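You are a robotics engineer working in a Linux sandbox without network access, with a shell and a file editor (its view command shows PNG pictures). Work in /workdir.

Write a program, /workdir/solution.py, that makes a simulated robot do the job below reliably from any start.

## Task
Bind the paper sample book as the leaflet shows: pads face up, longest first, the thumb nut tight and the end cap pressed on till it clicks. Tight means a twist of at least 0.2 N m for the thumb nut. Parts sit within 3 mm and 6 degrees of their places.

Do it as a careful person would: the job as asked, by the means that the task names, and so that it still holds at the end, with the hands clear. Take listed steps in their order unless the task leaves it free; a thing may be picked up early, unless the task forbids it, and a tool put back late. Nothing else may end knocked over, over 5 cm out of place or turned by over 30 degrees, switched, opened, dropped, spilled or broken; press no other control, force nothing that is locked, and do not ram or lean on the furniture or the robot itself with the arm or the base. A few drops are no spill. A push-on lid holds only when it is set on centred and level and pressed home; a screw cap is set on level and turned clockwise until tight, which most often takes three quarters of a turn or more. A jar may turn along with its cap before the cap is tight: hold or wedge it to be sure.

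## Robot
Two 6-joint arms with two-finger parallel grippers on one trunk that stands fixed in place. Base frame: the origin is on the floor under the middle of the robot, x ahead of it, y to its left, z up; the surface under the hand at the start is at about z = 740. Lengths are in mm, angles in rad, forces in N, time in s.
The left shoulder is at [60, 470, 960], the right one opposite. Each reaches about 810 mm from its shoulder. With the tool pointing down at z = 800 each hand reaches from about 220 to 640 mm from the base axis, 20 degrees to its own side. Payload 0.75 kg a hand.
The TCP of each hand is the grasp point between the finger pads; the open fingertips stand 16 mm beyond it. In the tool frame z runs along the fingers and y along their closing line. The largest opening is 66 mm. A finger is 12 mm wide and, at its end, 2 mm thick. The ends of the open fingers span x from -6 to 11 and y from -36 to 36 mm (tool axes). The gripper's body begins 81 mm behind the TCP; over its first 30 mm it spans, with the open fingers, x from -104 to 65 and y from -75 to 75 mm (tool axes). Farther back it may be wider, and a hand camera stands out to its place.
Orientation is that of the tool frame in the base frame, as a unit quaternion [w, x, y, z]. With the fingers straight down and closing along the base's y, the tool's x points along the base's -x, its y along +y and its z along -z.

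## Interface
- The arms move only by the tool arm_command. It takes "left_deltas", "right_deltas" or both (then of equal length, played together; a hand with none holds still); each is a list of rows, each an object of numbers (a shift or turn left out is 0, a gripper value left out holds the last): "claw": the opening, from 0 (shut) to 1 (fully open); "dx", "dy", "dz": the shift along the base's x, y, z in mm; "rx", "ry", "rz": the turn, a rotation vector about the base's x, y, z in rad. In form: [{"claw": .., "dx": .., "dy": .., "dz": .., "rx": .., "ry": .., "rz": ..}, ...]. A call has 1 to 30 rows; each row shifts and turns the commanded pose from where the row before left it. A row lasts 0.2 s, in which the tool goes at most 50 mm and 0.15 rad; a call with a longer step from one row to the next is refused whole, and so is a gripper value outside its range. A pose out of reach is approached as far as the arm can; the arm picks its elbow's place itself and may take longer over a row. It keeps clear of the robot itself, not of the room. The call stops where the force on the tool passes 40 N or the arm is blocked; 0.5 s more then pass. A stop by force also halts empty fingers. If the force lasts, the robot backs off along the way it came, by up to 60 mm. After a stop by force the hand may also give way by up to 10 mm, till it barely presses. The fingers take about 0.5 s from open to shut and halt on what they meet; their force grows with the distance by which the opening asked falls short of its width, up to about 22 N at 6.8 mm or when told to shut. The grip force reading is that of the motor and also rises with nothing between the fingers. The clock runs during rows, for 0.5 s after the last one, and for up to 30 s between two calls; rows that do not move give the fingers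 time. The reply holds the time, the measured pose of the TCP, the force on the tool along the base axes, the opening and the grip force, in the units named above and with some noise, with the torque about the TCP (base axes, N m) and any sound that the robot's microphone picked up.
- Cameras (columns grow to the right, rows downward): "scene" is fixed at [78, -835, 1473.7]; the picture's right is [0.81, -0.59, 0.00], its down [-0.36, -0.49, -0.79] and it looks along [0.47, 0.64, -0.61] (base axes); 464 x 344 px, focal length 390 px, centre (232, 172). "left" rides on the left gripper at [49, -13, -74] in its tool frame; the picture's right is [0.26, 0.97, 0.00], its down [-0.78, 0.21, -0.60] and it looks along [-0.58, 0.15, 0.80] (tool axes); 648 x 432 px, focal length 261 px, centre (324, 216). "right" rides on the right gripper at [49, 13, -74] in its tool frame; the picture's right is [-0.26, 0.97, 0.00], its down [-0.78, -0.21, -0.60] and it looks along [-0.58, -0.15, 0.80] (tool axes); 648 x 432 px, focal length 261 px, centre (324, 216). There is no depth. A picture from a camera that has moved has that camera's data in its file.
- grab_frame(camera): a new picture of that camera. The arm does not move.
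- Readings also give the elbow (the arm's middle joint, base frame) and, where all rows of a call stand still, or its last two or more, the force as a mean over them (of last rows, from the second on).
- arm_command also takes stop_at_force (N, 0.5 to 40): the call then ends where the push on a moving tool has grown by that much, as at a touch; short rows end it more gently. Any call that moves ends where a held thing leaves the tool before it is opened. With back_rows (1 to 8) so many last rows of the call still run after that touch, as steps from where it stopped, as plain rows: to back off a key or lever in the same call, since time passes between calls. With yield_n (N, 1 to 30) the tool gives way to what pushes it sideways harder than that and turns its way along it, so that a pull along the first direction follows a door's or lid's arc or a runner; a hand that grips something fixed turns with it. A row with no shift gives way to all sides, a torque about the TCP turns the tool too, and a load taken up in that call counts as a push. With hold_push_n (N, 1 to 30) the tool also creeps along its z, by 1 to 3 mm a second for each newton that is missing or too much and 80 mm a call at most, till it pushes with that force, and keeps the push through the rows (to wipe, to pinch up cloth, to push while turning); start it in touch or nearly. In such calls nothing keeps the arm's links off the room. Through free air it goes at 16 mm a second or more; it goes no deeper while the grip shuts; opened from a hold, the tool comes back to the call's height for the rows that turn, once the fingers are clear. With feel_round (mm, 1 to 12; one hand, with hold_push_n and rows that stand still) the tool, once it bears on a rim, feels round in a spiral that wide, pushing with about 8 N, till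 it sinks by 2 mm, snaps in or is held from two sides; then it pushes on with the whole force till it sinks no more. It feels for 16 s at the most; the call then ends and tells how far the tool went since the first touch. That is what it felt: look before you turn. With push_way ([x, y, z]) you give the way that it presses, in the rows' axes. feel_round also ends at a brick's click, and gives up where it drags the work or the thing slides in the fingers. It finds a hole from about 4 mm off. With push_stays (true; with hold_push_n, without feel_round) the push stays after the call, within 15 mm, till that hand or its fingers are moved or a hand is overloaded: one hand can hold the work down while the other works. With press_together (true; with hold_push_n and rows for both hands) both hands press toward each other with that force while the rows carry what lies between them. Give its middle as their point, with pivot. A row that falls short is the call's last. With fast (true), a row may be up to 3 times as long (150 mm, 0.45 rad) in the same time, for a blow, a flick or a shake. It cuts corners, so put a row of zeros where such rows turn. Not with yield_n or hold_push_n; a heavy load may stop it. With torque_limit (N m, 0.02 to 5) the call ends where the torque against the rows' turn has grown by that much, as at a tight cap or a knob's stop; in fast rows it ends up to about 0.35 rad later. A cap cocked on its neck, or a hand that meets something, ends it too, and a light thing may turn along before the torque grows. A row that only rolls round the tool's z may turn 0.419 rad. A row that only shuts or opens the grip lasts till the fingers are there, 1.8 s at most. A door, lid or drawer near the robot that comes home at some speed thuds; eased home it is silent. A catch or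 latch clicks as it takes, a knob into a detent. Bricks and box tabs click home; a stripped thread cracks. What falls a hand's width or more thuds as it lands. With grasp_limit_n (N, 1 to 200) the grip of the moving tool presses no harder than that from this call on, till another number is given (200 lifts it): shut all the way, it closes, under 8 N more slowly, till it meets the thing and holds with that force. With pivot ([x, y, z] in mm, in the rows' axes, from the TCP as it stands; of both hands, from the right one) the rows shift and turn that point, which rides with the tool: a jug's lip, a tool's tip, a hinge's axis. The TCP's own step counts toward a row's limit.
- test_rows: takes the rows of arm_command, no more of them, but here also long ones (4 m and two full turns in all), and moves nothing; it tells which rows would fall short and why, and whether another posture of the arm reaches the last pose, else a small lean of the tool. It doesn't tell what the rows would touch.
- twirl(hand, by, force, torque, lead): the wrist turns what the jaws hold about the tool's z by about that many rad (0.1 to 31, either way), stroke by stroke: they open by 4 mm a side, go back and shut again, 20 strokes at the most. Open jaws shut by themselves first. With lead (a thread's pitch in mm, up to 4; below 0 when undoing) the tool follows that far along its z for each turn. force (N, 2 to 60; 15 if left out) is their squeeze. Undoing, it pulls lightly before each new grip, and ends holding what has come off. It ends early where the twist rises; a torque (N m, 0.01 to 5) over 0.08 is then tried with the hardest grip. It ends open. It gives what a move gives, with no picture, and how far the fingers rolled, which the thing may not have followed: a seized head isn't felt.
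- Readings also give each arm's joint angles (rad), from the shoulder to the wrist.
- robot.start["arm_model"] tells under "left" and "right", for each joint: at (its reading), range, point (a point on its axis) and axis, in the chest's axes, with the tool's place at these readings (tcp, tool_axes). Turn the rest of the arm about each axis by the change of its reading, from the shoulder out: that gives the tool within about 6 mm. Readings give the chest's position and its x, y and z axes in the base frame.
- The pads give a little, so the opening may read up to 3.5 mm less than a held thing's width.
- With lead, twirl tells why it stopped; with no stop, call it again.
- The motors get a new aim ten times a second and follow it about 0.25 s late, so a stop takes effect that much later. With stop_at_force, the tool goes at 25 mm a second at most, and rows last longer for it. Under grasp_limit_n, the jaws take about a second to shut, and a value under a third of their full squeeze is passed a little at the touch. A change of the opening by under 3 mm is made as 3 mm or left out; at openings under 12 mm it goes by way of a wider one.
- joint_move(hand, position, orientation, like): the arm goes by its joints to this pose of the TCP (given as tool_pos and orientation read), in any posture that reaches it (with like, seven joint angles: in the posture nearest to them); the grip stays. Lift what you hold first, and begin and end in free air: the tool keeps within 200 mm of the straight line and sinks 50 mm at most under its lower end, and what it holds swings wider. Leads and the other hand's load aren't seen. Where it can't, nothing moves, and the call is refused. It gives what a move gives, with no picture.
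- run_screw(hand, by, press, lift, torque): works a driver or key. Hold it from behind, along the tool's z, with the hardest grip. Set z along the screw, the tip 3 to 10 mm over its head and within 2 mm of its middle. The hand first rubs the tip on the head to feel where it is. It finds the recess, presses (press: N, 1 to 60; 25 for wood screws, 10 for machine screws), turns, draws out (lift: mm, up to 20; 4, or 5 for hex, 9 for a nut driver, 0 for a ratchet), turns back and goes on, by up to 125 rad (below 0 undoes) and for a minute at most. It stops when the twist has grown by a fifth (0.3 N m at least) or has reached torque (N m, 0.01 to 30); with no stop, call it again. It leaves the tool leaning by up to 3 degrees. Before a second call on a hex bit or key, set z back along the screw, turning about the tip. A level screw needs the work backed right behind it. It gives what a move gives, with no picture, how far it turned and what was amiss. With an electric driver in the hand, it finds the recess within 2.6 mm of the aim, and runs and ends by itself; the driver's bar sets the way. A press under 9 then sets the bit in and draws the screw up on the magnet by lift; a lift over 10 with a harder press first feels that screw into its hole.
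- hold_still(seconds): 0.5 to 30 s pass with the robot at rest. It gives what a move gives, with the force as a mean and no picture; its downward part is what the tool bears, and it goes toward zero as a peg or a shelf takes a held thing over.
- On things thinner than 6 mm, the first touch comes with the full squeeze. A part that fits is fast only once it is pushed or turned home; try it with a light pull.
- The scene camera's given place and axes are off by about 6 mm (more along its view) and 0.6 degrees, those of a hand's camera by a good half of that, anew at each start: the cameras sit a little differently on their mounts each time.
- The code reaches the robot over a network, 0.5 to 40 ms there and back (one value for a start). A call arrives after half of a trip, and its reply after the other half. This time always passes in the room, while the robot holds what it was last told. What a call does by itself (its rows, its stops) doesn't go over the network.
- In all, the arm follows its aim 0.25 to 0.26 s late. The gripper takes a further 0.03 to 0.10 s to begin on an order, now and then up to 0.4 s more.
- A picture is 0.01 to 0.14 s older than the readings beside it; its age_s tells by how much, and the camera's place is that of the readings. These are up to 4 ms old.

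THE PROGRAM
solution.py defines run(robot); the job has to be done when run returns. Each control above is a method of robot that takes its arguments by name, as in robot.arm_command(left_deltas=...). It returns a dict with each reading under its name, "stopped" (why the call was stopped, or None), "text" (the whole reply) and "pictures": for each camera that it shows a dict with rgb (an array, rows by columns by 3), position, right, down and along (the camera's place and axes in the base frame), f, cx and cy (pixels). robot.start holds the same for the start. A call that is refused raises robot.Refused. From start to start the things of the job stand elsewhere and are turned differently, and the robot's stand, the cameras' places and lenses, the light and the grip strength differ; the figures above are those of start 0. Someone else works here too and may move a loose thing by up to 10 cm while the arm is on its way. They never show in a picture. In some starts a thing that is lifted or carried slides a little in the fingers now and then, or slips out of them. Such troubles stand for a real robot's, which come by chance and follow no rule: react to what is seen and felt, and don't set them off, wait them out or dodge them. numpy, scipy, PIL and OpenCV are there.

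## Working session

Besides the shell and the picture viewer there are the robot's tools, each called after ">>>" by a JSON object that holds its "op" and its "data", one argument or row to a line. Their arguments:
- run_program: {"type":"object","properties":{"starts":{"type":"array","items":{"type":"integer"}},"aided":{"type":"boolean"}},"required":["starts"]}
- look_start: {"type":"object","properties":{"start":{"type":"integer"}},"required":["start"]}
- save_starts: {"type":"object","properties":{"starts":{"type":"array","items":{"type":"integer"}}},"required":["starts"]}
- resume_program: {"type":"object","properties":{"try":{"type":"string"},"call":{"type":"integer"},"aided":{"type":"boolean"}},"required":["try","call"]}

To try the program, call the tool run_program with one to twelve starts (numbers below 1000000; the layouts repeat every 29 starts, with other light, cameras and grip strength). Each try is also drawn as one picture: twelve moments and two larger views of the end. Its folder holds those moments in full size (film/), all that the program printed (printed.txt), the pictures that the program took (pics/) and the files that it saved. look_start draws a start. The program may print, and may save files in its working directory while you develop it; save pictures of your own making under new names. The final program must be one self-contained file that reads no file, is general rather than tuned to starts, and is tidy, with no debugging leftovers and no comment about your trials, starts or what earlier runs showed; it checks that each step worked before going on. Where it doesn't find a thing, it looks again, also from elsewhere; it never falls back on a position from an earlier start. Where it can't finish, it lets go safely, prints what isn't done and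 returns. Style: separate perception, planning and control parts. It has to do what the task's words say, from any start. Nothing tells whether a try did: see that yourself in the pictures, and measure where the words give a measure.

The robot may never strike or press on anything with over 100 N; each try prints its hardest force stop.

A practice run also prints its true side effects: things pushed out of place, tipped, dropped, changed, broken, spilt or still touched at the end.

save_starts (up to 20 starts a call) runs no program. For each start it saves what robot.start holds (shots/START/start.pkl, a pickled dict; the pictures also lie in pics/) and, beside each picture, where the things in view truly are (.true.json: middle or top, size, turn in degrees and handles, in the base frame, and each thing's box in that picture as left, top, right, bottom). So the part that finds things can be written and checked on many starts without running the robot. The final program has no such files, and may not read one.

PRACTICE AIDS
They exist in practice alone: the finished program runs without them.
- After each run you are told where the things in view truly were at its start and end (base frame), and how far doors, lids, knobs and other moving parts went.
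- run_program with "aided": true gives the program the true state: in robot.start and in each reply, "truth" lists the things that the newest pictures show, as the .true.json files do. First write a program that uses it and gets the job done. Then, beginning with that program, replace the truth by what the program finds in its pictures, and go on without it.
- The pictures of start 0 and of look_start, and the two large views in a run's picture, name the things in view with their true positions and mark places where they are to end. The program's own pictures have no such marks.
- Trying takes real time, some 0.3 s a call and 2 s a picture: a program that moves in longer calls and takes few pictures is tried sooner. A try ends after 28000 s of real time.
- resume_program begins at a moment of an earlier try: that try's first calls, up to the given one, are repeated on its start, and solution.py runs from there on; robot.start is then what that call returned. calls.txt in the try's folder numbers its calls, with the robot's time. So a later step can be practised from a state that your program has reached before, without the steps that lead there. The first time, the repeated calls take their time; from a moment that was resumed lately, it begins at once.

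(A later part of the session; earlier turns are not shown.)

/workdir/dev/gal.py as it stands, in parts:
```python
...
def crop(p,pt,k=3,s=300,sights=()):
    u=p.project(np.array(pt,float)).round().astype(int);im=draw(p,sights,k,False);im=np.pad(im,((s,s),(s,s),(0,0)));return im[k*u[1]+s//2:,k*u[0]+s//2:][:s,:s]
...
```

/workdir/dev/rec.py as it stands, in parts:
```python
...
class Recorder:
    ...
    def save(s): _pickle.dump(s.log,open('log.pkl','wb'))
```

View /workdir/runs/045_start211/film.png

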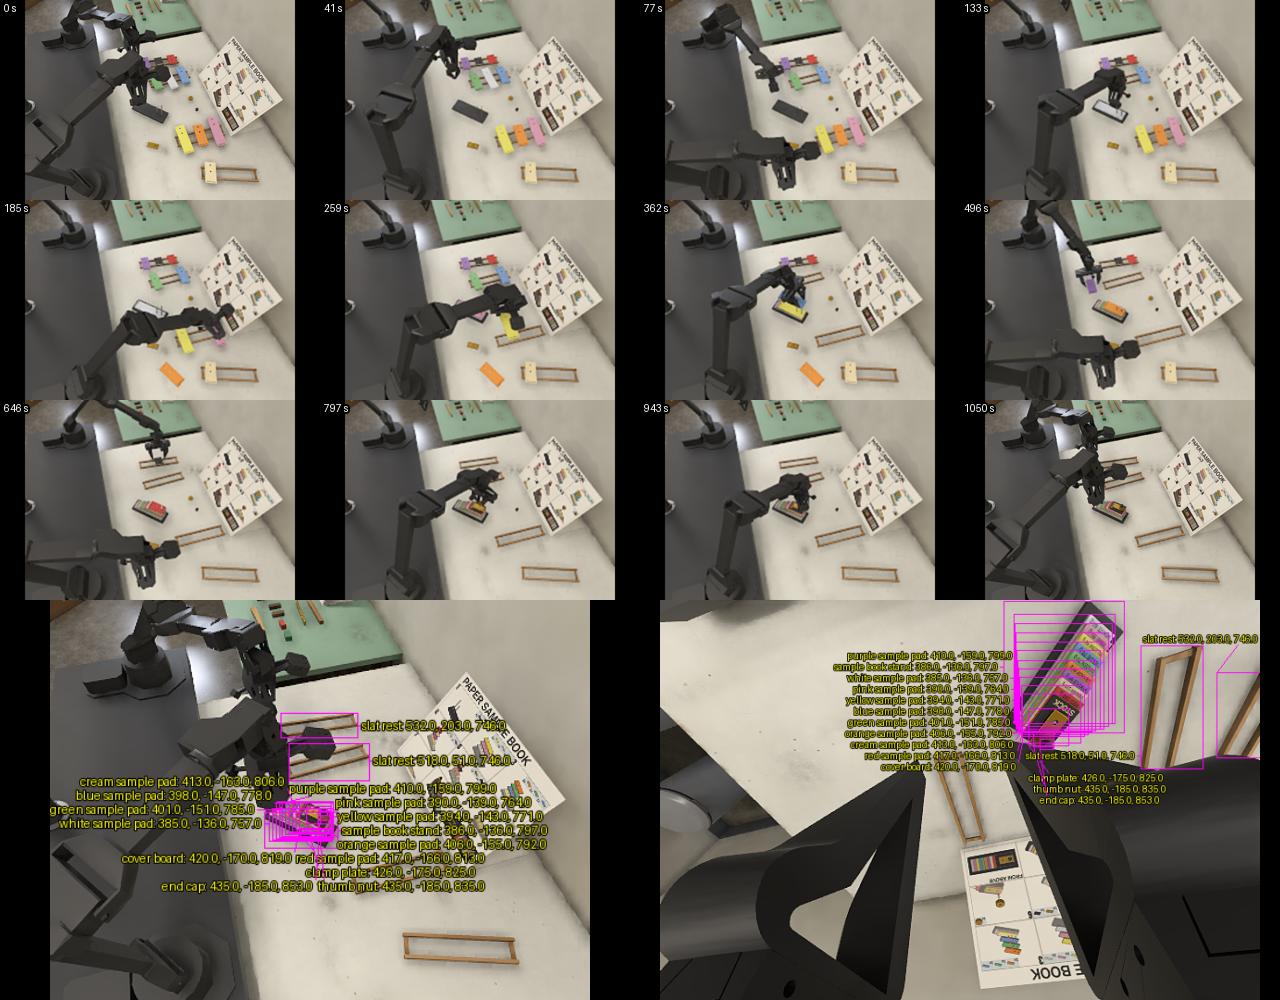

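```bash
cd /workdir; cat src/p*.py | cmp - solution.py && echo same; cmp solution.py runs/045_start211/solution.py && echo same045; wc -l solution.py; ls runs | tail -15; ls runs/045_start200; ls runs/045_start200/film; ls runs/045_start200/pics | tail -8
```

```text
same
same045
2234 solution.py
044_start96
044_start97
044_start98
045_start200
045_start201
045_start202
045_start203
045_start204
045_start205
045_start206
045_start207
045_start208
045_start209
045_start210
045_start211
calls.txt
film
film.png
pics
printed.txt
solution.py
00_0s.png
01_36s.png
02_82s.png
03_119s.png
04_165s.png
05_228s.png
06_350s.png
07_481s.png
08_592s.png
09_694s.png
10_865s.png
11_962s.png
789_left.json
789_left.png
796_left.json
796_left.png
801_left.json
801_left.png
804_left.json
804_left.png
```

```bash
cd /workdir; for d in runs/045_start*; do echo "== $d"; cat $d/printed.txt | tail -12; tail -1 $d/calls.txt; done
```

```text
== runs/045_start200
The book is bound.
754 962.1 s joint_move
== runs/045_start201
The book is bound.
725 1013.3 s joint_move
== runs/045_start202
The book is bound.
736 987.5 s joint_move
== runs/045_start203
The book is bound.
764 983.1 s joint_move
== runs/045_start204
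The book is bound.
722 980.9 s joint_move
== runs/045_start205
The book is bound.
788 1022.7 s joint_move
== runs/045_start206
The book is bound.
750 985.9 s joint_move
== runs/045_start207
The book is bound.
758 965.9 s joint_move
== runs/045_start208
The book is bound.
858 1097.9 s joint_move
== runs/045_start209
The book is bound.
769 1018.5 s joint_move
== runs/045_start210
The book is bound.
735 993.0 s joint_move
== runs/045_start211
The book is bound.
804 1049.9 s joint_move
```

```bash
cd /workdir; cat src/p70_task.py
```

```text
# =============================================================================
# The job: each step is tried, checked, and tried again where it went wrong.
# =============================================================================

PARKED = {"left": shift(290.0, 500.0, 1000.0) @ DOWN, "right": shift(290.0, -500.0, 1000.0) @ DOWN}
STROKE = 1.5 * np.pi  # an odd number of quarter turns, so that each new grip centres the nut the other way
TIGHT = 0.3  # N m; half as much again as is asked for, since the readings are rough


class Stuck(Exception):
    """The job cannot go on."""


class Blocked(Stuck):
    """An arm does not get where it is sent."""


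class Binder:
    def __init__(self, robot):
        start = robot.start
        self.robot = robot
        self.world = World({hand: Chain(start["arm_model"][hand], start["chest position"]) for hand in HANDS})
        self.arms = {hand: Arm(robot, hand, self.world) for hand in HANDS}
        self.eyes = Eyes(robot, self.world, self.arms)
        self.planner = Planner(self.world, self.eyes)
        self.to_do = list(PARTS)
        self.presses = dict.fromkeys(PARTS, 12.0)  # how far under a part's top an outstretched arm aims to slide it

    # ----- getting about -----

    def travel(self, arm, tool, slack=8.0):
        goal = arm.chain.solve(tool)[0]
        for _ in range(6):  # the joints' friction alone may stop a swing
            if all(arm.swing(q) for q in self.planner.path(arm, goal)):
                if length(difference(arm.tool(), tool)[:3]) > slack:
                    arm.move(tool, 120.0, free=False)
                return
            arm.move(self.planner.raised(arm.chain, arm.tool(), min(1050.0, arm.tool()[2, 3] + 50.0)), free=False)
        arm.nominal.barred.append(goal)
        raise Blocked(f"the {arm.hand} arm's way is blocked")

    def rise(self, arm):
        """Goes straight up till the hand, and what it holds, is above the posts."""
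        top = TABLE + BASE + TALL_POST + 36.0
        if arm.tool()[2, 3] < top - 3.0:
            arm.move(self.planner.raised(arm.chain, arm.tool(), top), 120.0, free=False)

    def park(self, arm):
        if length(arm.tool()[:3, 3] - PARKED[arm.hand][:3, 3]) > 60.0:
            self.travel(arm, PARKED[arm.hand], 50.0)

    def use(self, hand):
        """The arm to work with, once the other is out of its way."""
        for arm in self.arms.values():
            if arm.hand != hand:
                self.park(arm)
        return self.arms[hand]

    def let_go(self, arm, opening=FULL_OPENING):
        arm.held = None
        arm.set_opening(opening)

    # ----- finding things -----

    def sweep(self, wanted, shifted=0.0, whole=False):
        """Looks over the table, strip by strip, till the wanted things are found."""
        taken = []
        for hand, tool in self.planner.sweep(shifted, [arm.hand for arm in self.arms.values() if arm.held]):
            arm = self.use(hand)
            with suppress(Blocked):
                self.travel(arm, tool, 50.0)
            picture = self.eyes.picture(arm)
            self.eyes.survey(arm, picture, THINGS)
            taken += [] if arm.held else [(arm, arm.q, picture)]
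            if not whole and all(thing in self.world.poses for thing in wanted):
                break
        for arm, q, picture in taken:
            picture.camera = arm.chain.tool(q) @ self.world.mounts[arm.hand]
            self.eyes.floor.note(picture)

    def find(self, thing):
        for shifted in (0.0, 60.0, -45.0):
            if thing not in self.world.poses:
                self.sweep([thing], shifted)
            if thing not in self.world.poses and thing is not STAND:
                self.world.fallen.add(thing)
        if thing not in self.world.poses:
            raise Stuck(f"the {thing.name} is nowhere to be seen")

    def looks(self, arm, thing, near=None, close=True):
        """Pictures that show a thing: a close one, then two from farther off and from different sides."""
        if not arm.held and arm.opening < FULL_OPENING - 5.0:
            arm.set_opening(FULL_OPENING)
        tried = []
        for wide in (False, True, True)[not close:]:
            views = [T for T in self.planner.views(arm, thing, near, wide=wide)
                     if all(length(difference(T, other)[3:]) > 0.9 for other in tried)]
            if views:
                tried += views[:wide]
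                with suppress(Blocked):
                    self.travel(arm, views[0])
                picture = self.eyes.picture(arm)
                if self.eyes.locate(arm, picture, thing, strict=wide):
                    yield picture

    def inspect(self, arm, thing, near=None, close=True):
        """A picture that shows a thing; without one, the thing counts as lost."""
        picture = next(self.looks(arm, thing, near, close), None)
        if picture is None:
            self.world.forget(thing)
        return picture

    def seek(self, arm, part, last):
        """Looks for a part that has fallen from a pose."""
        self.world.fallen.add(part)
        self.world.put(part, level(*last[:2, 3], TABLE, heading(last)), World.UNKNOWN)
        self.inspect(arm, part, close=False)

    # ----- moving things -----

    def haul(self, arm, goal):
        """Moves against a drag, which makes the soft arm trail."""
        trail = arm.move(goal, 40.0, free=False)[:2]
        if 3.0 < length(trail) < 25.0:
            arm.move(shift(*-trail) @ goal, 40.0, free=False)

    def bring_stand(self):
        """Makes sure that a hand reaches the posts."""
        for _ in range(5):
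            self.find(STAND)
            if any(self.planner.can_bind(hand, self.world.poses[STAND]) for hand in HANDS):
                return
            if not self.move_stand():
                break
        raise Stuck("the stand's posts are out of reach")

    def move_stand(self, wanted=None, hands=HANDS):
        """Drags the stand within reach of one of the hands, and clear of wanted tool poses; tells whether there is a way to."""
        plan = self.planner.drag(wanted, hands)
        if plan is None:
            return False
        arm = self.use(plan[0])
        if self.inspect(arm, STAND, plan[1]):
            plan = self.planner.drag(wanted, hands)
            if plan and plan[0] == arm.hand:
                self.drag_stand(arm, *plan[1:])
        return True

    def drag_stand(self, arm, tool, step, end):
        arm.set_opening(24.0)
        self.travel(arm, backed(tool, HOVER))
        self.straddle(arm, tool)
        arm.set_opening(0.0)
        if arm.opening > POST.size[0] / 2:
            self.haul(arm, shift(*step) @ arm.tool())
            self.world.put(STAND, end, [5.0, 5.0, 1.0, 0.01, 0.01, 0.5])
        arm.set_opening(24.0)
        arm.move(backed(arm.tool(), HOVER), free=False)
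        self.inspect(arm, STAND)

    def look_round(self, arm, part, near):
        """A picture of a part, in which its neighbours and the rests about it are found too."""
        picture = self.inspect(arm, part, near)
        if picture:
            self.eyes.survey(arm, picture, [thing for thing in self.world.poses if thing is not part])
            self.eyes.rails = picture.rails()
        return picture

    def free(self, part, waiting):
        """Sees to a part that has no route: the stand comes to it or gets out of its way, or it is slid to a better place."""
        stand, takers = self.world.poses[STAND], self.planner.takers(part)
        if takers and not waiting and not self.planner.serves(stand, None, takers) and self.move_stand(None, takers):
            return
        if part.body.round or self.planner.pull(part, waiting) is None:
            wanted = self.planner.hindered(part)
            if wanted is not None and not self.planner.serves(stand, wanted) and self.move_stand(wanted):
                return
        hand, touch = self.planner.fingertips_on(part)
        arm, before = self.use(hand), self.world.poses[part]
        self.world.loosen(part, [5.0] * 3 + [0.1] * 3)
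        if self.look_round(arm, part, touch) and length(difference(self.world.poses[part], before)[:2]) < 20.0:
            plan = self.planner.pull(part, waiting)
            if plan and plan.blocker:
                self.attempt(plan.blocker, (*waiting, part))
            elif plan and plan.hand == arm.hand:
                self.pull(arm, part, plan)

    def pull(self, arm, part, plan):
        """Slides a part with the fingertips on its top; where they slip, they press harder the next time."""
        goal = shift(*plan.step) @ self.world.poses[part]
        softness = np.clip(length(plan.tool[:2, 3] - arm.chain.base[:2, 3]) / 600.0, 0.6, 1.0) ** 2
        arm.set_opening(plan.opening)
        self.travel(arm, shift(z=25.0) @ plan.tool)
        arm.move(shift(z=8.0) @ plan.tool, 50.0)
        arm.move(shift(z=-3.0) @ plan.tool, 30.0, free=False)
        self.haul(arm, shift(*plan.step) @ shift(z=-softness * self.presses[part]) @ plan.tool)
        arm.move(shift(z=30.0) @ arm.tool(), free=False)
        self.world.put(part, goal, [8.0, 8.0, 1.0, 0.01, 0.01, 0.1])
        self.planner.setbacks.pop(part, None)
        if self.inspect(arm, part) and length(difference(self.world.poses[part], goal)[:2]) > length(plan.step) / 2:
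            self.presses[part] = min(self.presses[part] + 6.0, 24.0)

    def approach(self, arm, part, route, to_posts):
        """Goes over a part and looks at it and its neighbours from there; gives the route that then holds."""
        if not self.look_round(arm, part, self.world.poses[part] @ route.grasp.tool):
            return None
        for _ in range(4):
            route = self.planner.route(part, [arm.hand], to_posts, route.grasp)
            if route is None:
                break
            hover = backed(self.world.poses[part] @ route.grasp.tool, HOVER)
            gap = difference(hover, arm.tool())
            if length(gap[:3]) < 25.0 and length(gap[3:]) < 0.2:
                return route
            self.travel(arm, hover)
            if not self.eyes.locate(arm, self.eyes.picture(arm), part):
                return route
        return None

    def straddle(self, arm, tool):
        """Brings the open fingers down round a part; tells whether they got there."""
        if length(arm.move(backed(tool, 14.0))[:3]) > 15.0:
            return False
        for _ in range(3):
            if length(arm.move(backed(tool, 7.0), 40.0)[:2]) < 2.0:
                break
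        high = arm.move(tool, 30.0, free=False)[2]
        if high > 1.0:
            arm.lower(min(high, 6.0))
        return (arm.tool() - tool)[2, 3] < 3.5

    def pick(self, arm, part, grasp):
        """Takes up a part; tells whether it sits in the fingers."""
        lay = self.world.poses[part]
        on_another = carry(lay, part.hull())[:, 2].min() > REST + 5.0
        tool = shift(z=2.5 * on_another) @ lay @ grasp.tool
        if grasp.opening < arm.opening - 3.0:
            arm.set_opening(grasp.opening)
        if self.straddle(arm, tool):
            arm.set_opening(0.0)
            if -2.5 < grasp.width - arm.opening < 5.0:
                self.world.forget(part)
                self.world.floors[part] = TABLE
                arm.held, arm.grip = part, inverse(arm.tool()) @ lay
                arm.grip[1, 3] = inverse(grasp.tool)[1, 3]
                arm.move(self.planner.lifted(arm), free=False)
                if self.eyes.measure_grip(arm, self.eyes.picture(arm)) or part.body.round:
                    return True
                arm.move(tool, 40.0, free=False)
            self.let_go(arm, grasp.opening)
        arm.move(backed(tool, HOVER), free=False)
        self.world.put(part, lay, [8.0] * 3 + [0.1] * 3)
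        return False

    def put_down(self, arm, spot):
        """Sets the held part on a spot; one that has swung round in the fingers may end any way up."""
        part, grip = arm.held, arm.grip
        self.travel(arm, shift(z=35.0) @ spot @ inverse(grip))
        steady = self.eyes.measure_grip(arm, self.eyes.picture(arm)) and length(difference(arm.grip, grip)[3:]) < 0.15
        tool = spot @ inverse(arm.grip if steady else grip)
        arm.move(shift(z=10.0) @ tool, free=steady)
        arm.move(shift(z=0.3) @ tool, 30.0, free=False)
        self.world.put(part, arm.tool() @ arm.grip, [3.0] * 3 + [0.03] * 3)
        self.let_go(arm, arm.opening + 20.0)
        arm.move(backed(arm.tool(), HOVER), free=False)
        if not steady or slope(spot) > 0.1 or part in self.world.fallen:
            self.seek(arm, part, spot)

    def set_aside(self, arm):
        """Puts the held part down on a free spot, so that it can be taken anew."""
        self.rise(arm)
        spot = self.planner.aside(self.use(arm.hand))
        if spot is None:
            raise Stuck(f"there is no room to put the {arm.held.name} down")
        self.put_down(arm, spot)

    # ----- binding -----

    def over_posts(self, arm, height, aside=(0.0, 0.0), turn=0.0):
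        """The tool pose that has the held part in line with the posts, at a height over the base."""
        seat = self.world.poses[STAND] @ level(*aside, height, turn)
        if arm.held.body.round:
            return self.planner.upright(arm.hand, seat[:3, 3], 0.0) @ shift(*-arm.grip[:3, 3])
        return seat @ inverse(arm.grip)

    def offset(self, arm):
        """The held part's pose in the stand's frame."""
        return inverse(self.world.poses[STAND]) @ arm.tool() @ arm.grip

    def on_post(self, arm, height=TALL_POST - 2.3, hole=0):
        """Whether the tall post passes through the held part, and one of its holes is below a height."""
        T = self.offset(arm)
        return (length(T[:2, 3]) < min(9.0, 0.45 * arm.held.size[1]) and slope(T) < 0.2
                and T[2, 3] + hole * POST_PITCH * T[2, 0] < height)

    def reached(self, arm, height=TALL_POST - 2.3, hole=0):
        """Looks whether the held part has got down the posts below a height, and where that has left the stand."""
        picture = self.eyes.picture(arm)
        self.eyes.measure_grip(arm, picture)
        self.eyes.follow_stand(arm, picture, self.offset(arm)[:2, 3] * self.on_post(arm))
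        return self.on_post(arm, height, hole)

    def aim(self, arm):
        """Sees the stand and the held part in one picture, from just beside the posts; tells whether it can go on."""
        for attempt in range(6):
            tools = np.array([self.over_posts(arm, TALL_POST + high, far * way[:2])
                              for high in (22.0, 36.0) for far in (14.0, 28.0, 45.0, 70.0) for way in circle(8)])
            views = self.planner.views(arm, STAND, self.over_posts(arm, TALL_POST), tools)
            if not views:
                break
            self.travel(arm, views[attempt % len(views)], 5.0)
            picture = self.eyes.picture(arm)
            gripped = self.eyes.measure_grip(arm, picture) or arm.held.body.round
            if gripped and (self.eyes.confirm(arm, picture, STAND) or self.eyes.locate(arm, picture, STAND, strict=True)):
                ends = np.array([self.over_posts(arm, z) for z in (TALL_POST + 8.0, release_height(arm.held, arm.grip))])
                return slope(ends[0] @ DOWN) < 0.64 and np.isfinite(strain(arm.chain, ends, 8.0)).all()
            if attempt % 2:
                if not gripped:
                    break
                helper = next(hand for hand in HANDS if hand != arm.hand)
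                self.inspect(self.use(helper), STAND, close=False)
                self.find(STAND)
                self.use(arm.hand)
        return False

    def line_up(self, arm):
        """Brings the held part to where a turn of the shoulder alone sets it on the tall post."""
        goal, hole = self.over_posts(arm, TALL_POST), arm.grip[:3, 3]
        q = arm.chain.solve(goal)[0]
        q[1] += 8.0 / arm.chain.jacobian(q)[2, 1]
        low = TALL_POST + 8.0 - self.offset(arm)[2, 3]
        if low > 0.0:
            arm.move(shift(z=low + 4.0) @ arm.tool(), free=False)
        arm.move(arm.chain.tool(q), 60.0)
        for allowed in np.linspace(0.5, 1.0, 5):
            wrist = arm.turns_to(goal, hole) * [0, 0, 0, 1, 1, 1]
            miss = length(arm.chain.jacobian(arm.q)[:3] @ wrist)
            if miss > 3.5 or self.offset(arm)[2, 3] < TALL_POST + 2.5:
                arm.move(arm.chain.tool(q), 30.0)
            elif miss > allowed:
                arm.turn(wrist)
            else:
                break

    def mounted(self, arm):
        """Whether the held part looks to be on the tall post and, but for the cap, slides on down it."""
        if not self.reached(arm):
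            return False
        if arm.held is CAP or self.on_post(arm, TALL_POST - 10.0):
            return True
        return arm.move(self.over_posts(arm, TALL_POST - 14.0), 40.0, free=False)[2] < 7.5

    def mount(self, arm):
        """Gets the held part's hole onto the tall post: by sight, and by feel where that is not enough."""
        for _ in range(3):
            if not self.aim(arm):
                return False
            self.line_up(arm)
            arm.lower(self.offset(arm)[2, 3] - TALL_POST + 4.5)
            short = self.offset(arm)[2, 3] - TALL_POST
            if short > 0.8:  # the joint's friction has held it back
                arm.lower(2.0 * short + 9.0)
            if self.mounted(arm):
                return True
            arm.feel_round()
            if self.mounted(arm):
                return True
            self.rise(arm)
        return False

    def thread(self, arm):
        """Brings a pad, the cover or the plate from the tall post's tip down both posts."""
        past = max(SHORT_POST - 2.0, release_height(arm.held, arm.grip))
        aside, turns = np.zeros(2), [0.0, 0.0, 0.03, -0.03, 0.065, -0.065]
        through = self.on_post(arm, past, 1)
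        while not through:
            if not (turns and self.on_post(arm)):
                return False
            turn = turns.pop(0)
            arm.move(self.over_posts(arm, SHORT_POST + 4.0, aside, turn), 50.0, free=False)
            arm.move(self.over_posts(arm, SHORT_POST - 7.0, aside, turn), 20.0, free=False)
            through = self.reached(arm, past, 1)
            aside = np.clip(aside - self.offset(arm)[:2, 3], -1.5, 1.5)
            if not through and self.on_post(arm, SHORT_POST + 4.0):
                arm.feel_round()
                through = self.reached(arm, past, 1)
        if arm.move(self.over_posts(arm, release_height(arm.held, arm.grip)), 50.0, free=False)[2] > 10.0:
            arm.feel_round()
        return True

    def slip_on(self, arm):
        """Brings the nut down to just over the thread."""
        if not self.on_post(arm, THREAD_START + 12.0):
            arm.move(self.over_posts(arm, THREAD_START + 2.0), 30.0, free=False)
        return True

    def press_on(self, arm):
        """Presses the cap home, harder and harder till it clicks."""
        arm.lower(max(0.0, self.offset(arm)[2, 3] - SEATS[CAP]))
        for force in (10.0, 16.0, 23.0, 30.0):
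            if "snap" not in arm.heard and self.offset(arm)[2, 3] > SEATS[CAP] - 8.0:
                arm.press(force)
        return "snap" in arm.heard

    def regrip(self, arm, nut):
        """Shuts the fingers on the nut where it is seen near a guess, in the stand's frame; gives that pose."""
        for _ in range(3):
            picture = self.eyes.picture(arm)
            followed = self.eyes.follow_stand(arm, picture)
            seen = self.eyes.on_stand(arm, picture, NUT, nut, [2.0, 2.0, 3.0] + [0.005] * 3)
            nut = shift(*seen.pose[:3, 3]) if seen else nut
            if not followed and length(nut[:2, 3]) > 1.5:  # the post is where its nut is
                self.eyes.follow_stand(arm, picture, nut[:2, 3])
                nut = shift(z=nut[2, 3])
            goal = self.planner.upright(arm.hand, carry(self.world.poses[STAND] @ nut, NUT_GRIP * UP), arm.q[5])
            if np.abs(difference(goal, arm.tool())[:3]).max() < 1.5:
                break
            arm.move(goal, 30.0)
        arm.relax(0.3)
        arm.set_opening(0.0)
        return nut if NUT.size[0] - arm.opening < 8.0 else None

    def stroke(self, arm, friction):
        """Turns the nut clockwise through one stroke, in small steps while it bears; tells whether it is tight."""
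        while arm.q[5] < STROKE / 2 - 0.1 and not arm.roll(STROKE / 2 - arm.q[5], torque_limit=0.12):
            twists = []
            while arm.q[5] < STROKE / 2 + 0.45 and (len(twists) < 4 or np.mean(twists[-4:]) > 0.1):
                arm.roll(0.03)
                twists.append(arm.twist() - friction)
                if sum(twists[-3:]) / 3 > TIGHT or sum(twists[-12:]) / 12 > 0.8 * TIGHT:
                    return True
                if len(twists) > 30:
                    return False
        return False

    def tighten(self, arm):
        """Screws down the nut that lies loose on the thread; tells whether it was there."""
        nut, frictions, turned = shift(z=THREAD_START), [], 0.0
        for _ in range(20):
            arm.relax()
            arm.roll(-STROKE / 2 - arm.q[5], 0.4)
            frictions.append(-arm.twist())
            nut = self.regrip(arm, nut)
            tight = nut is not None and self.stroke(arm, max(0.0, np.mean(frictions)))
            turned += STROKE * (not tight)
            seated = tight and min(nut[2, 3], THREAD_START - LEAD * turned) < SEATS[NUT] + 2.0
            if tight and not seated:  # it binds on the thread: back off and start it anew
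                arm.roll(-STROKE / 2 - arm.q[5])
            self.let_go(arm, NUT.size[0] + 18.0)
            if seated or nut is None:
                return seated
        raise Stuck("the thumb nut does not get tight")

    def check_seat(self, arm, part):
        """Looks whether a pad, the cover or the plate lies in its place on the stand, face up."""
        seated = False
        for picture in self.looks(arm, STAND):
            seen = self.eyes.on_stand(arm, picture, part, self.eyes.bound[part], [0.5, 0.5, 2.0, 0.02, 0.02, 0.02])
            if seen and in_place(part, seen.pose):
                seated = seen.side >= 0
                if not seated:
                    self.eyes.bound[part] = part.turned_over(seen.pose)
                    self.world.fallen.add(part)
                if seen.side or not part.emblem:
                    break
        return seated

    def finish(self, arm):
        """Lets go of a part that is on the posts and sees it home; where it is not, it counts as loose again."""
        part = arm.held
        self.let_go(arm, part.size[1] + 19.0)
        self.eyes.bound[part] = shift(z=SEATS[part])
        home = self.tighten(arm) if part is NUT else part is not CAP or "snap" in arm.heard
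        self.rise(arm)
        if home and (part.body.round or self.check_seat(arm, part)):
            return
        stand = self.world.poses[STAND]
        self.world.put(part, stand @ self.eyes.bound.pop(part), World.UNKNOWN)
        if self.inspect(arm, part) and not part.body.round and in_place(part, inverse(stand) @ self.world.poses[part]):
            self.world.forget(part)
            self.eyes.bound[part] = shift(z=SEATS[part])

    def recover(self, arm):
        """Sees to a part that has left the fingers."""
        if STAND in self.world.poses and self.on_post(arm):
            self.finish(arm)
        else:
            part, last = arm.held, arm.tool() @ arm.grip
            self.let_go(arm)
            self.seek(arm, part, last)

    def fit_on(self, arm):
        """Brings the held part onto the posts; where it does not go on, it is put down to be taken anew."""
        arm.heard = ""
        if self.mount(arm) and {NUT: self.slip_on, CAP: self.press_on}.get(arm.held, self.thread)(arm):
            self.finish(arm)
        else:
            self.set_aside(arm)

    def attempt(self, part, waiting=()):
        """Takes a part one stage on: nearer, to a handier spot, or to its place.

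        Where other parts are waiting for it to be out of their way, it goes to a free spot only.
        """
        for arm in self.arms.values():
            if arm.held:
                self.set_aside(arm)
        self.bring_stand()
        self.find(part)
        planned = self.planner.route(part, HANDS, not waiting)
        if planned is None:
            self.free(part, waiting)
            return
        arm = self.use(planned.hand)
        route = self.approach(arm, part, planned, not waiting)
        if route is None or not self.pick(arm, part, route.grasp):
            self.planner.setbacks.setdefault(part, []).append(route or planned)
            return
        self.planner.setbacks.pop(part, None)
        if route.spot is None:
            self.fit_on(arm)
        else:
            self.put_down(arm, route.spot)

    def bind(self, part):
        for _ in range(16):
            with suppress(Blocked):
                try:
                    self.attempt(part)
                except Dropped as drop:
                    self.recover(*drop.args)
            if part in self.eyes.bound:
                return
        raise Stuck(f"the {part.name} would not go on")

    def work(self):
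        self.sweep(THINGS, whole=True)
        while self.to_do:
            self.bind(self.to_do[0])
            del self.to_do[0]

    def withdraw(self):
        """Puts down what is still held and takes the hands back to where they began."""
        regardless = suppress(Stuck, Dropped, self.robot.Refused)
        for arm in self.arms.values():
            with regardless:
                if arm.held:
                    self.set_aside(arm)
            with regardless:
                self.rise(arm)
                self.park(arm)
        for arm in self.arms.values():
            with regardless:
                self.travel(arm, arm.home, 50.0)


def run(robot):
    binder = Binder(robot)
    try:
        binder.work()
    except (Stuck, robot.Refused) as trouble:
        print(f"Stopped, because {trouble}. Not done: {', '.join(part.name for part in binder.to_do)}.")
    else:
        print("The book is bound.")
    finally:
        binder.withdraw()
```

```bash
cd /workdir; python3 - <<'E'
from PIL import Image
import glob
for d in sorted(glob.glob('runs/045_start*'))[:2]:
    print(Image.open(d+'/film.png').size, [Image.open(f).size for f in sorted(glob.glob(d+'/film/*'))][-1])
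E
ls start0/pics; ls dev
```

```text
(1280, 1000) (640, 400)
(1280, 1000) (640, 400)
000_left.json
000_left.png
000_right.json
000_right.png
000_scene.json
000_scene.png
a1.py
a10.py
a11.py
a12.py
a2.py
a3.py
a4.py
a5.py
a6.py
a7.py
a8.py
a9.py
ba.py
c1.py
c2.py
cal_006_start0.pkl
cal_006_start5.pkl
d61.py
d61b.py
d66.py
d67.py
data
e1.py
e2.py
e3.py
e4.py
e5.py
e6.py
e7.py
ed.py
ev.py
ev2.py
ev3.py
ex.py
f1.py
f2.py
finger.pkl
g1.py
g2.py
g3.py
g4.py
gal.py
gal2.py
h1.py
h2.py
h3.py
h4.py
h5.py
k1.py
k10.py
k11.py
k2.py
k3.py
k4.py
k5.py
k6.py
k7.py
k8.py
k9.py
k9_truth.py
kin0.py
l1.py
l2.py
l3.py
lab.py
lab2.py
lab3.py
labels
lib.py
m1.py
m2.py
m3.py
mkset.py
mont.py
n1.py
n2.py
n3.py
n4.py
n5.py
nn.sh
o0.txt
o1.py
o5.txt
pl.py
r1.py
r2.py
r3.py
r5.py
raw.py
reach.py
rec.py
replay.py
show.py
sm.py
sw.py
sw2.py
t0.py
t0e.py
t1.py
t10.py
t2.py
t3.py
t3o.py
t4.py
t5.py
t6.py
t7.py
t8.py
t9.py
trace.py
truths.py
unused.py
vis0.py
w1.py
w2.py
wp.py
x1.py
x2.py
x3.py
x4.py
x5.py
x6.py
x7.py
x_flip.py
x_flip2.py
x_res.py
x_tumble.py
xlib.py
```

```bash
cd /workdir; mkdir -p scratch; python3 - <<'E'
from PIL import Image, ImageDraw
import glob
ds=sorted(glob.glob('runs/045_start*'))
W,H=480,320
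sheet=Image.new('RGB',(W*4,H*3))
for i,d in enumerate(ds):
    f=sorted(glob.glob(d+'/pics/*_left.png')+glob.glob(d+'/pics/*_right.png'))[-1]
    im=Image.open(f).convert('RGB').resize((W,H))
    ImageDraw.Draw(im).text((4,4),d[-3:]+' '+f.split('/')[-1],fill=(255,0,0))
    sheet.paste(im,((i%4)*W,(i//4)*H))
sheet.save('scratch/end045_hand.png')
sheet=Image.new('RGB',(640*3,400*4))
for i,d in enumerate(ds):
    im=Image.open(d+'/film.png').convert('RGB').crop((0,600,640,1000))
    ImageDraw.Draw(im).text((4,24),d[-3:],fill=(255,0,0))
    sheet.paste(im,((i%3)*640,(i//3)*400))
sheet.save('scratch/end045_large.png')
E
```

```text
(no output)
```

View /workdir/scratch/end045_hand.png

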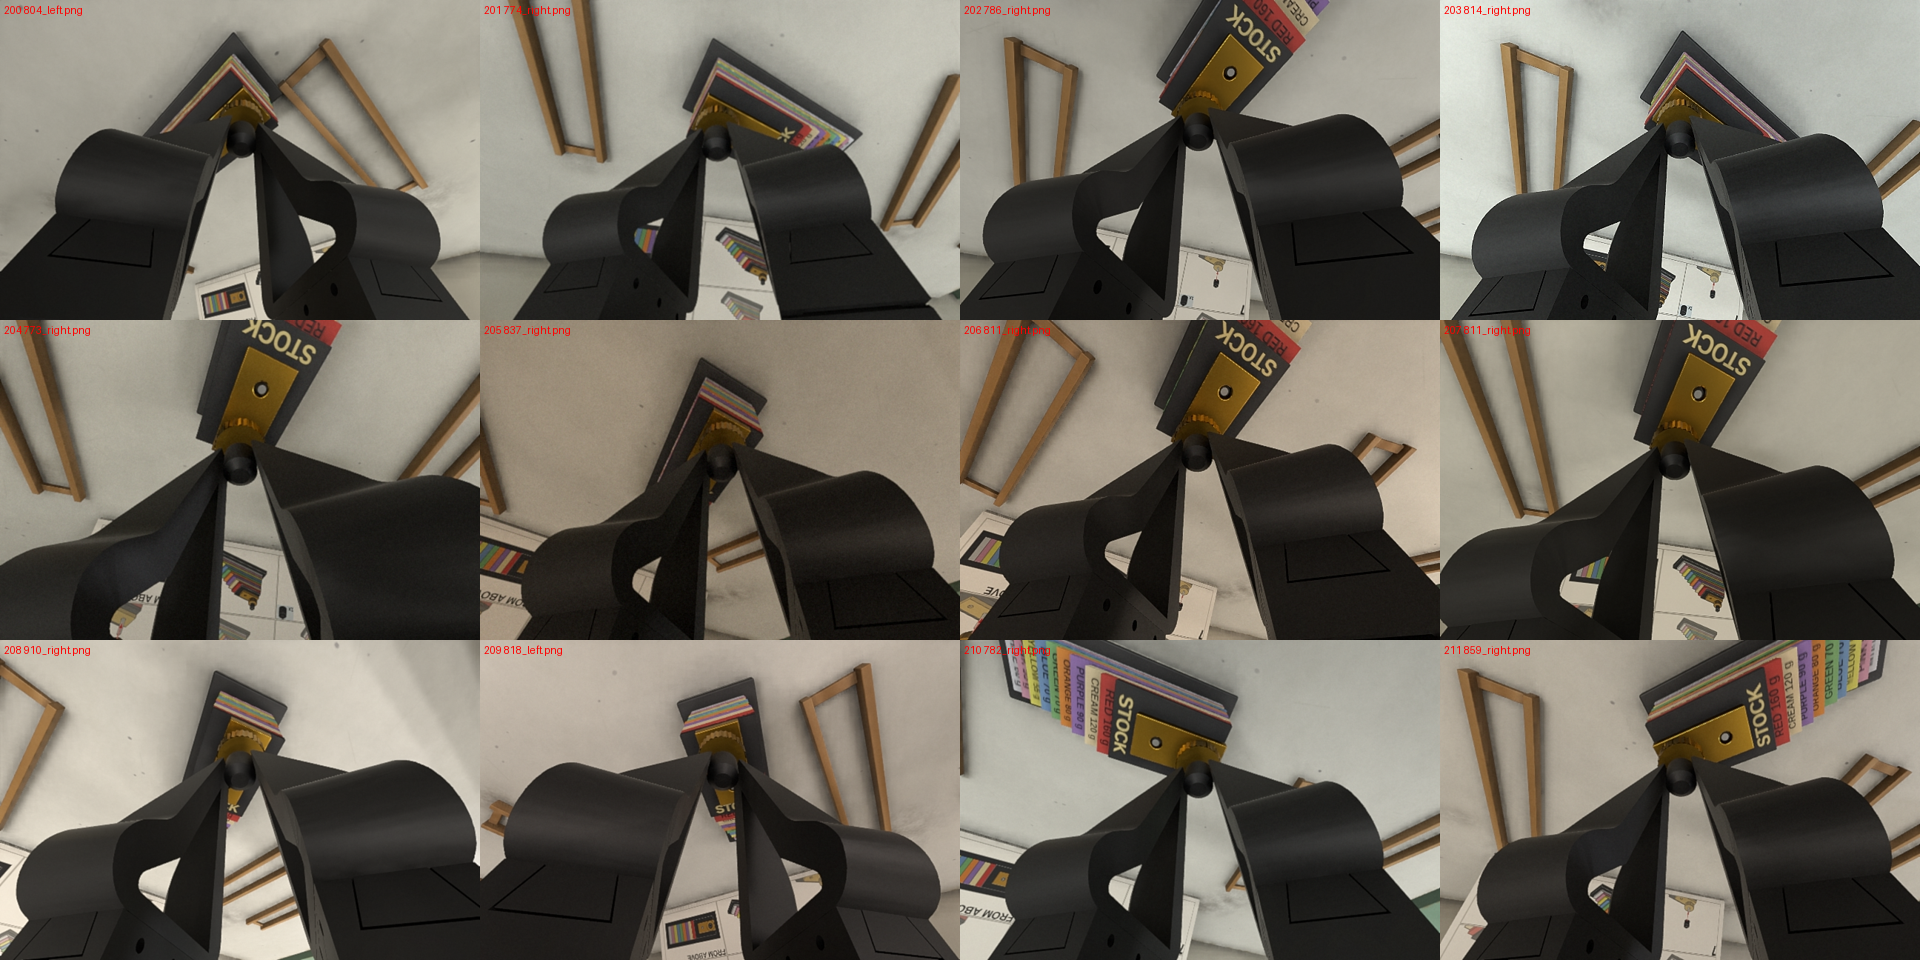

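```bash
cd /workdir; python3 - <<'E'
from PIL import Image, ImageDraw
import glob, numpy as np, cv2
ds=sorted(glob.glob('runs/045_start*'))
W,H=648,432
for part,(a,b) in enumerate([(0,6),(6,12)]):
    sheet=Image.new('RGB',(W*3,H*2))
    for i,d in enumerate(ds[a:b]):
        fs=sorted(glob.glob(d+'/pics/*_left.png')+glob.glob(d+'/pics/*_right.png'))
        n=int(fs[-1].split('/')[-1][:3])
        fs=[f for f in fs if int(f.split('/')[-1][:3])>n*0.62]
        def score(f):
            hsv=cv2.cvtColor(np.array(Image.open(f).convert('RGB')),cv2.COLOR_RGB2HSV)
            m=(hsv[...,1]>60)&(hsv[...,2]>70)
            h=hsv[...,0][m]
            c=[((h>=lo)&(h<hi)).sum() for lo,hi in ((28,40),(50,80),(95,118),(120,140))]+[((h>172)|(h<4)).sum()]
            return np.prod(np.array(c,float)+1)
        f=max(fs,key=score)
        im=Image.open(f).convert('RGB')
        ImageDraw.Draw(im).text((4,4),d[-3:]+' '+f.split('/')[-1]+' of %d'%n,fill=(255,0,0))
        sheet.paste(im,((i%3)*W,(i//3)*H))
    sheet.save('scratch/end045_stack%d.png'%part)
E
```

```text
(no output)
```

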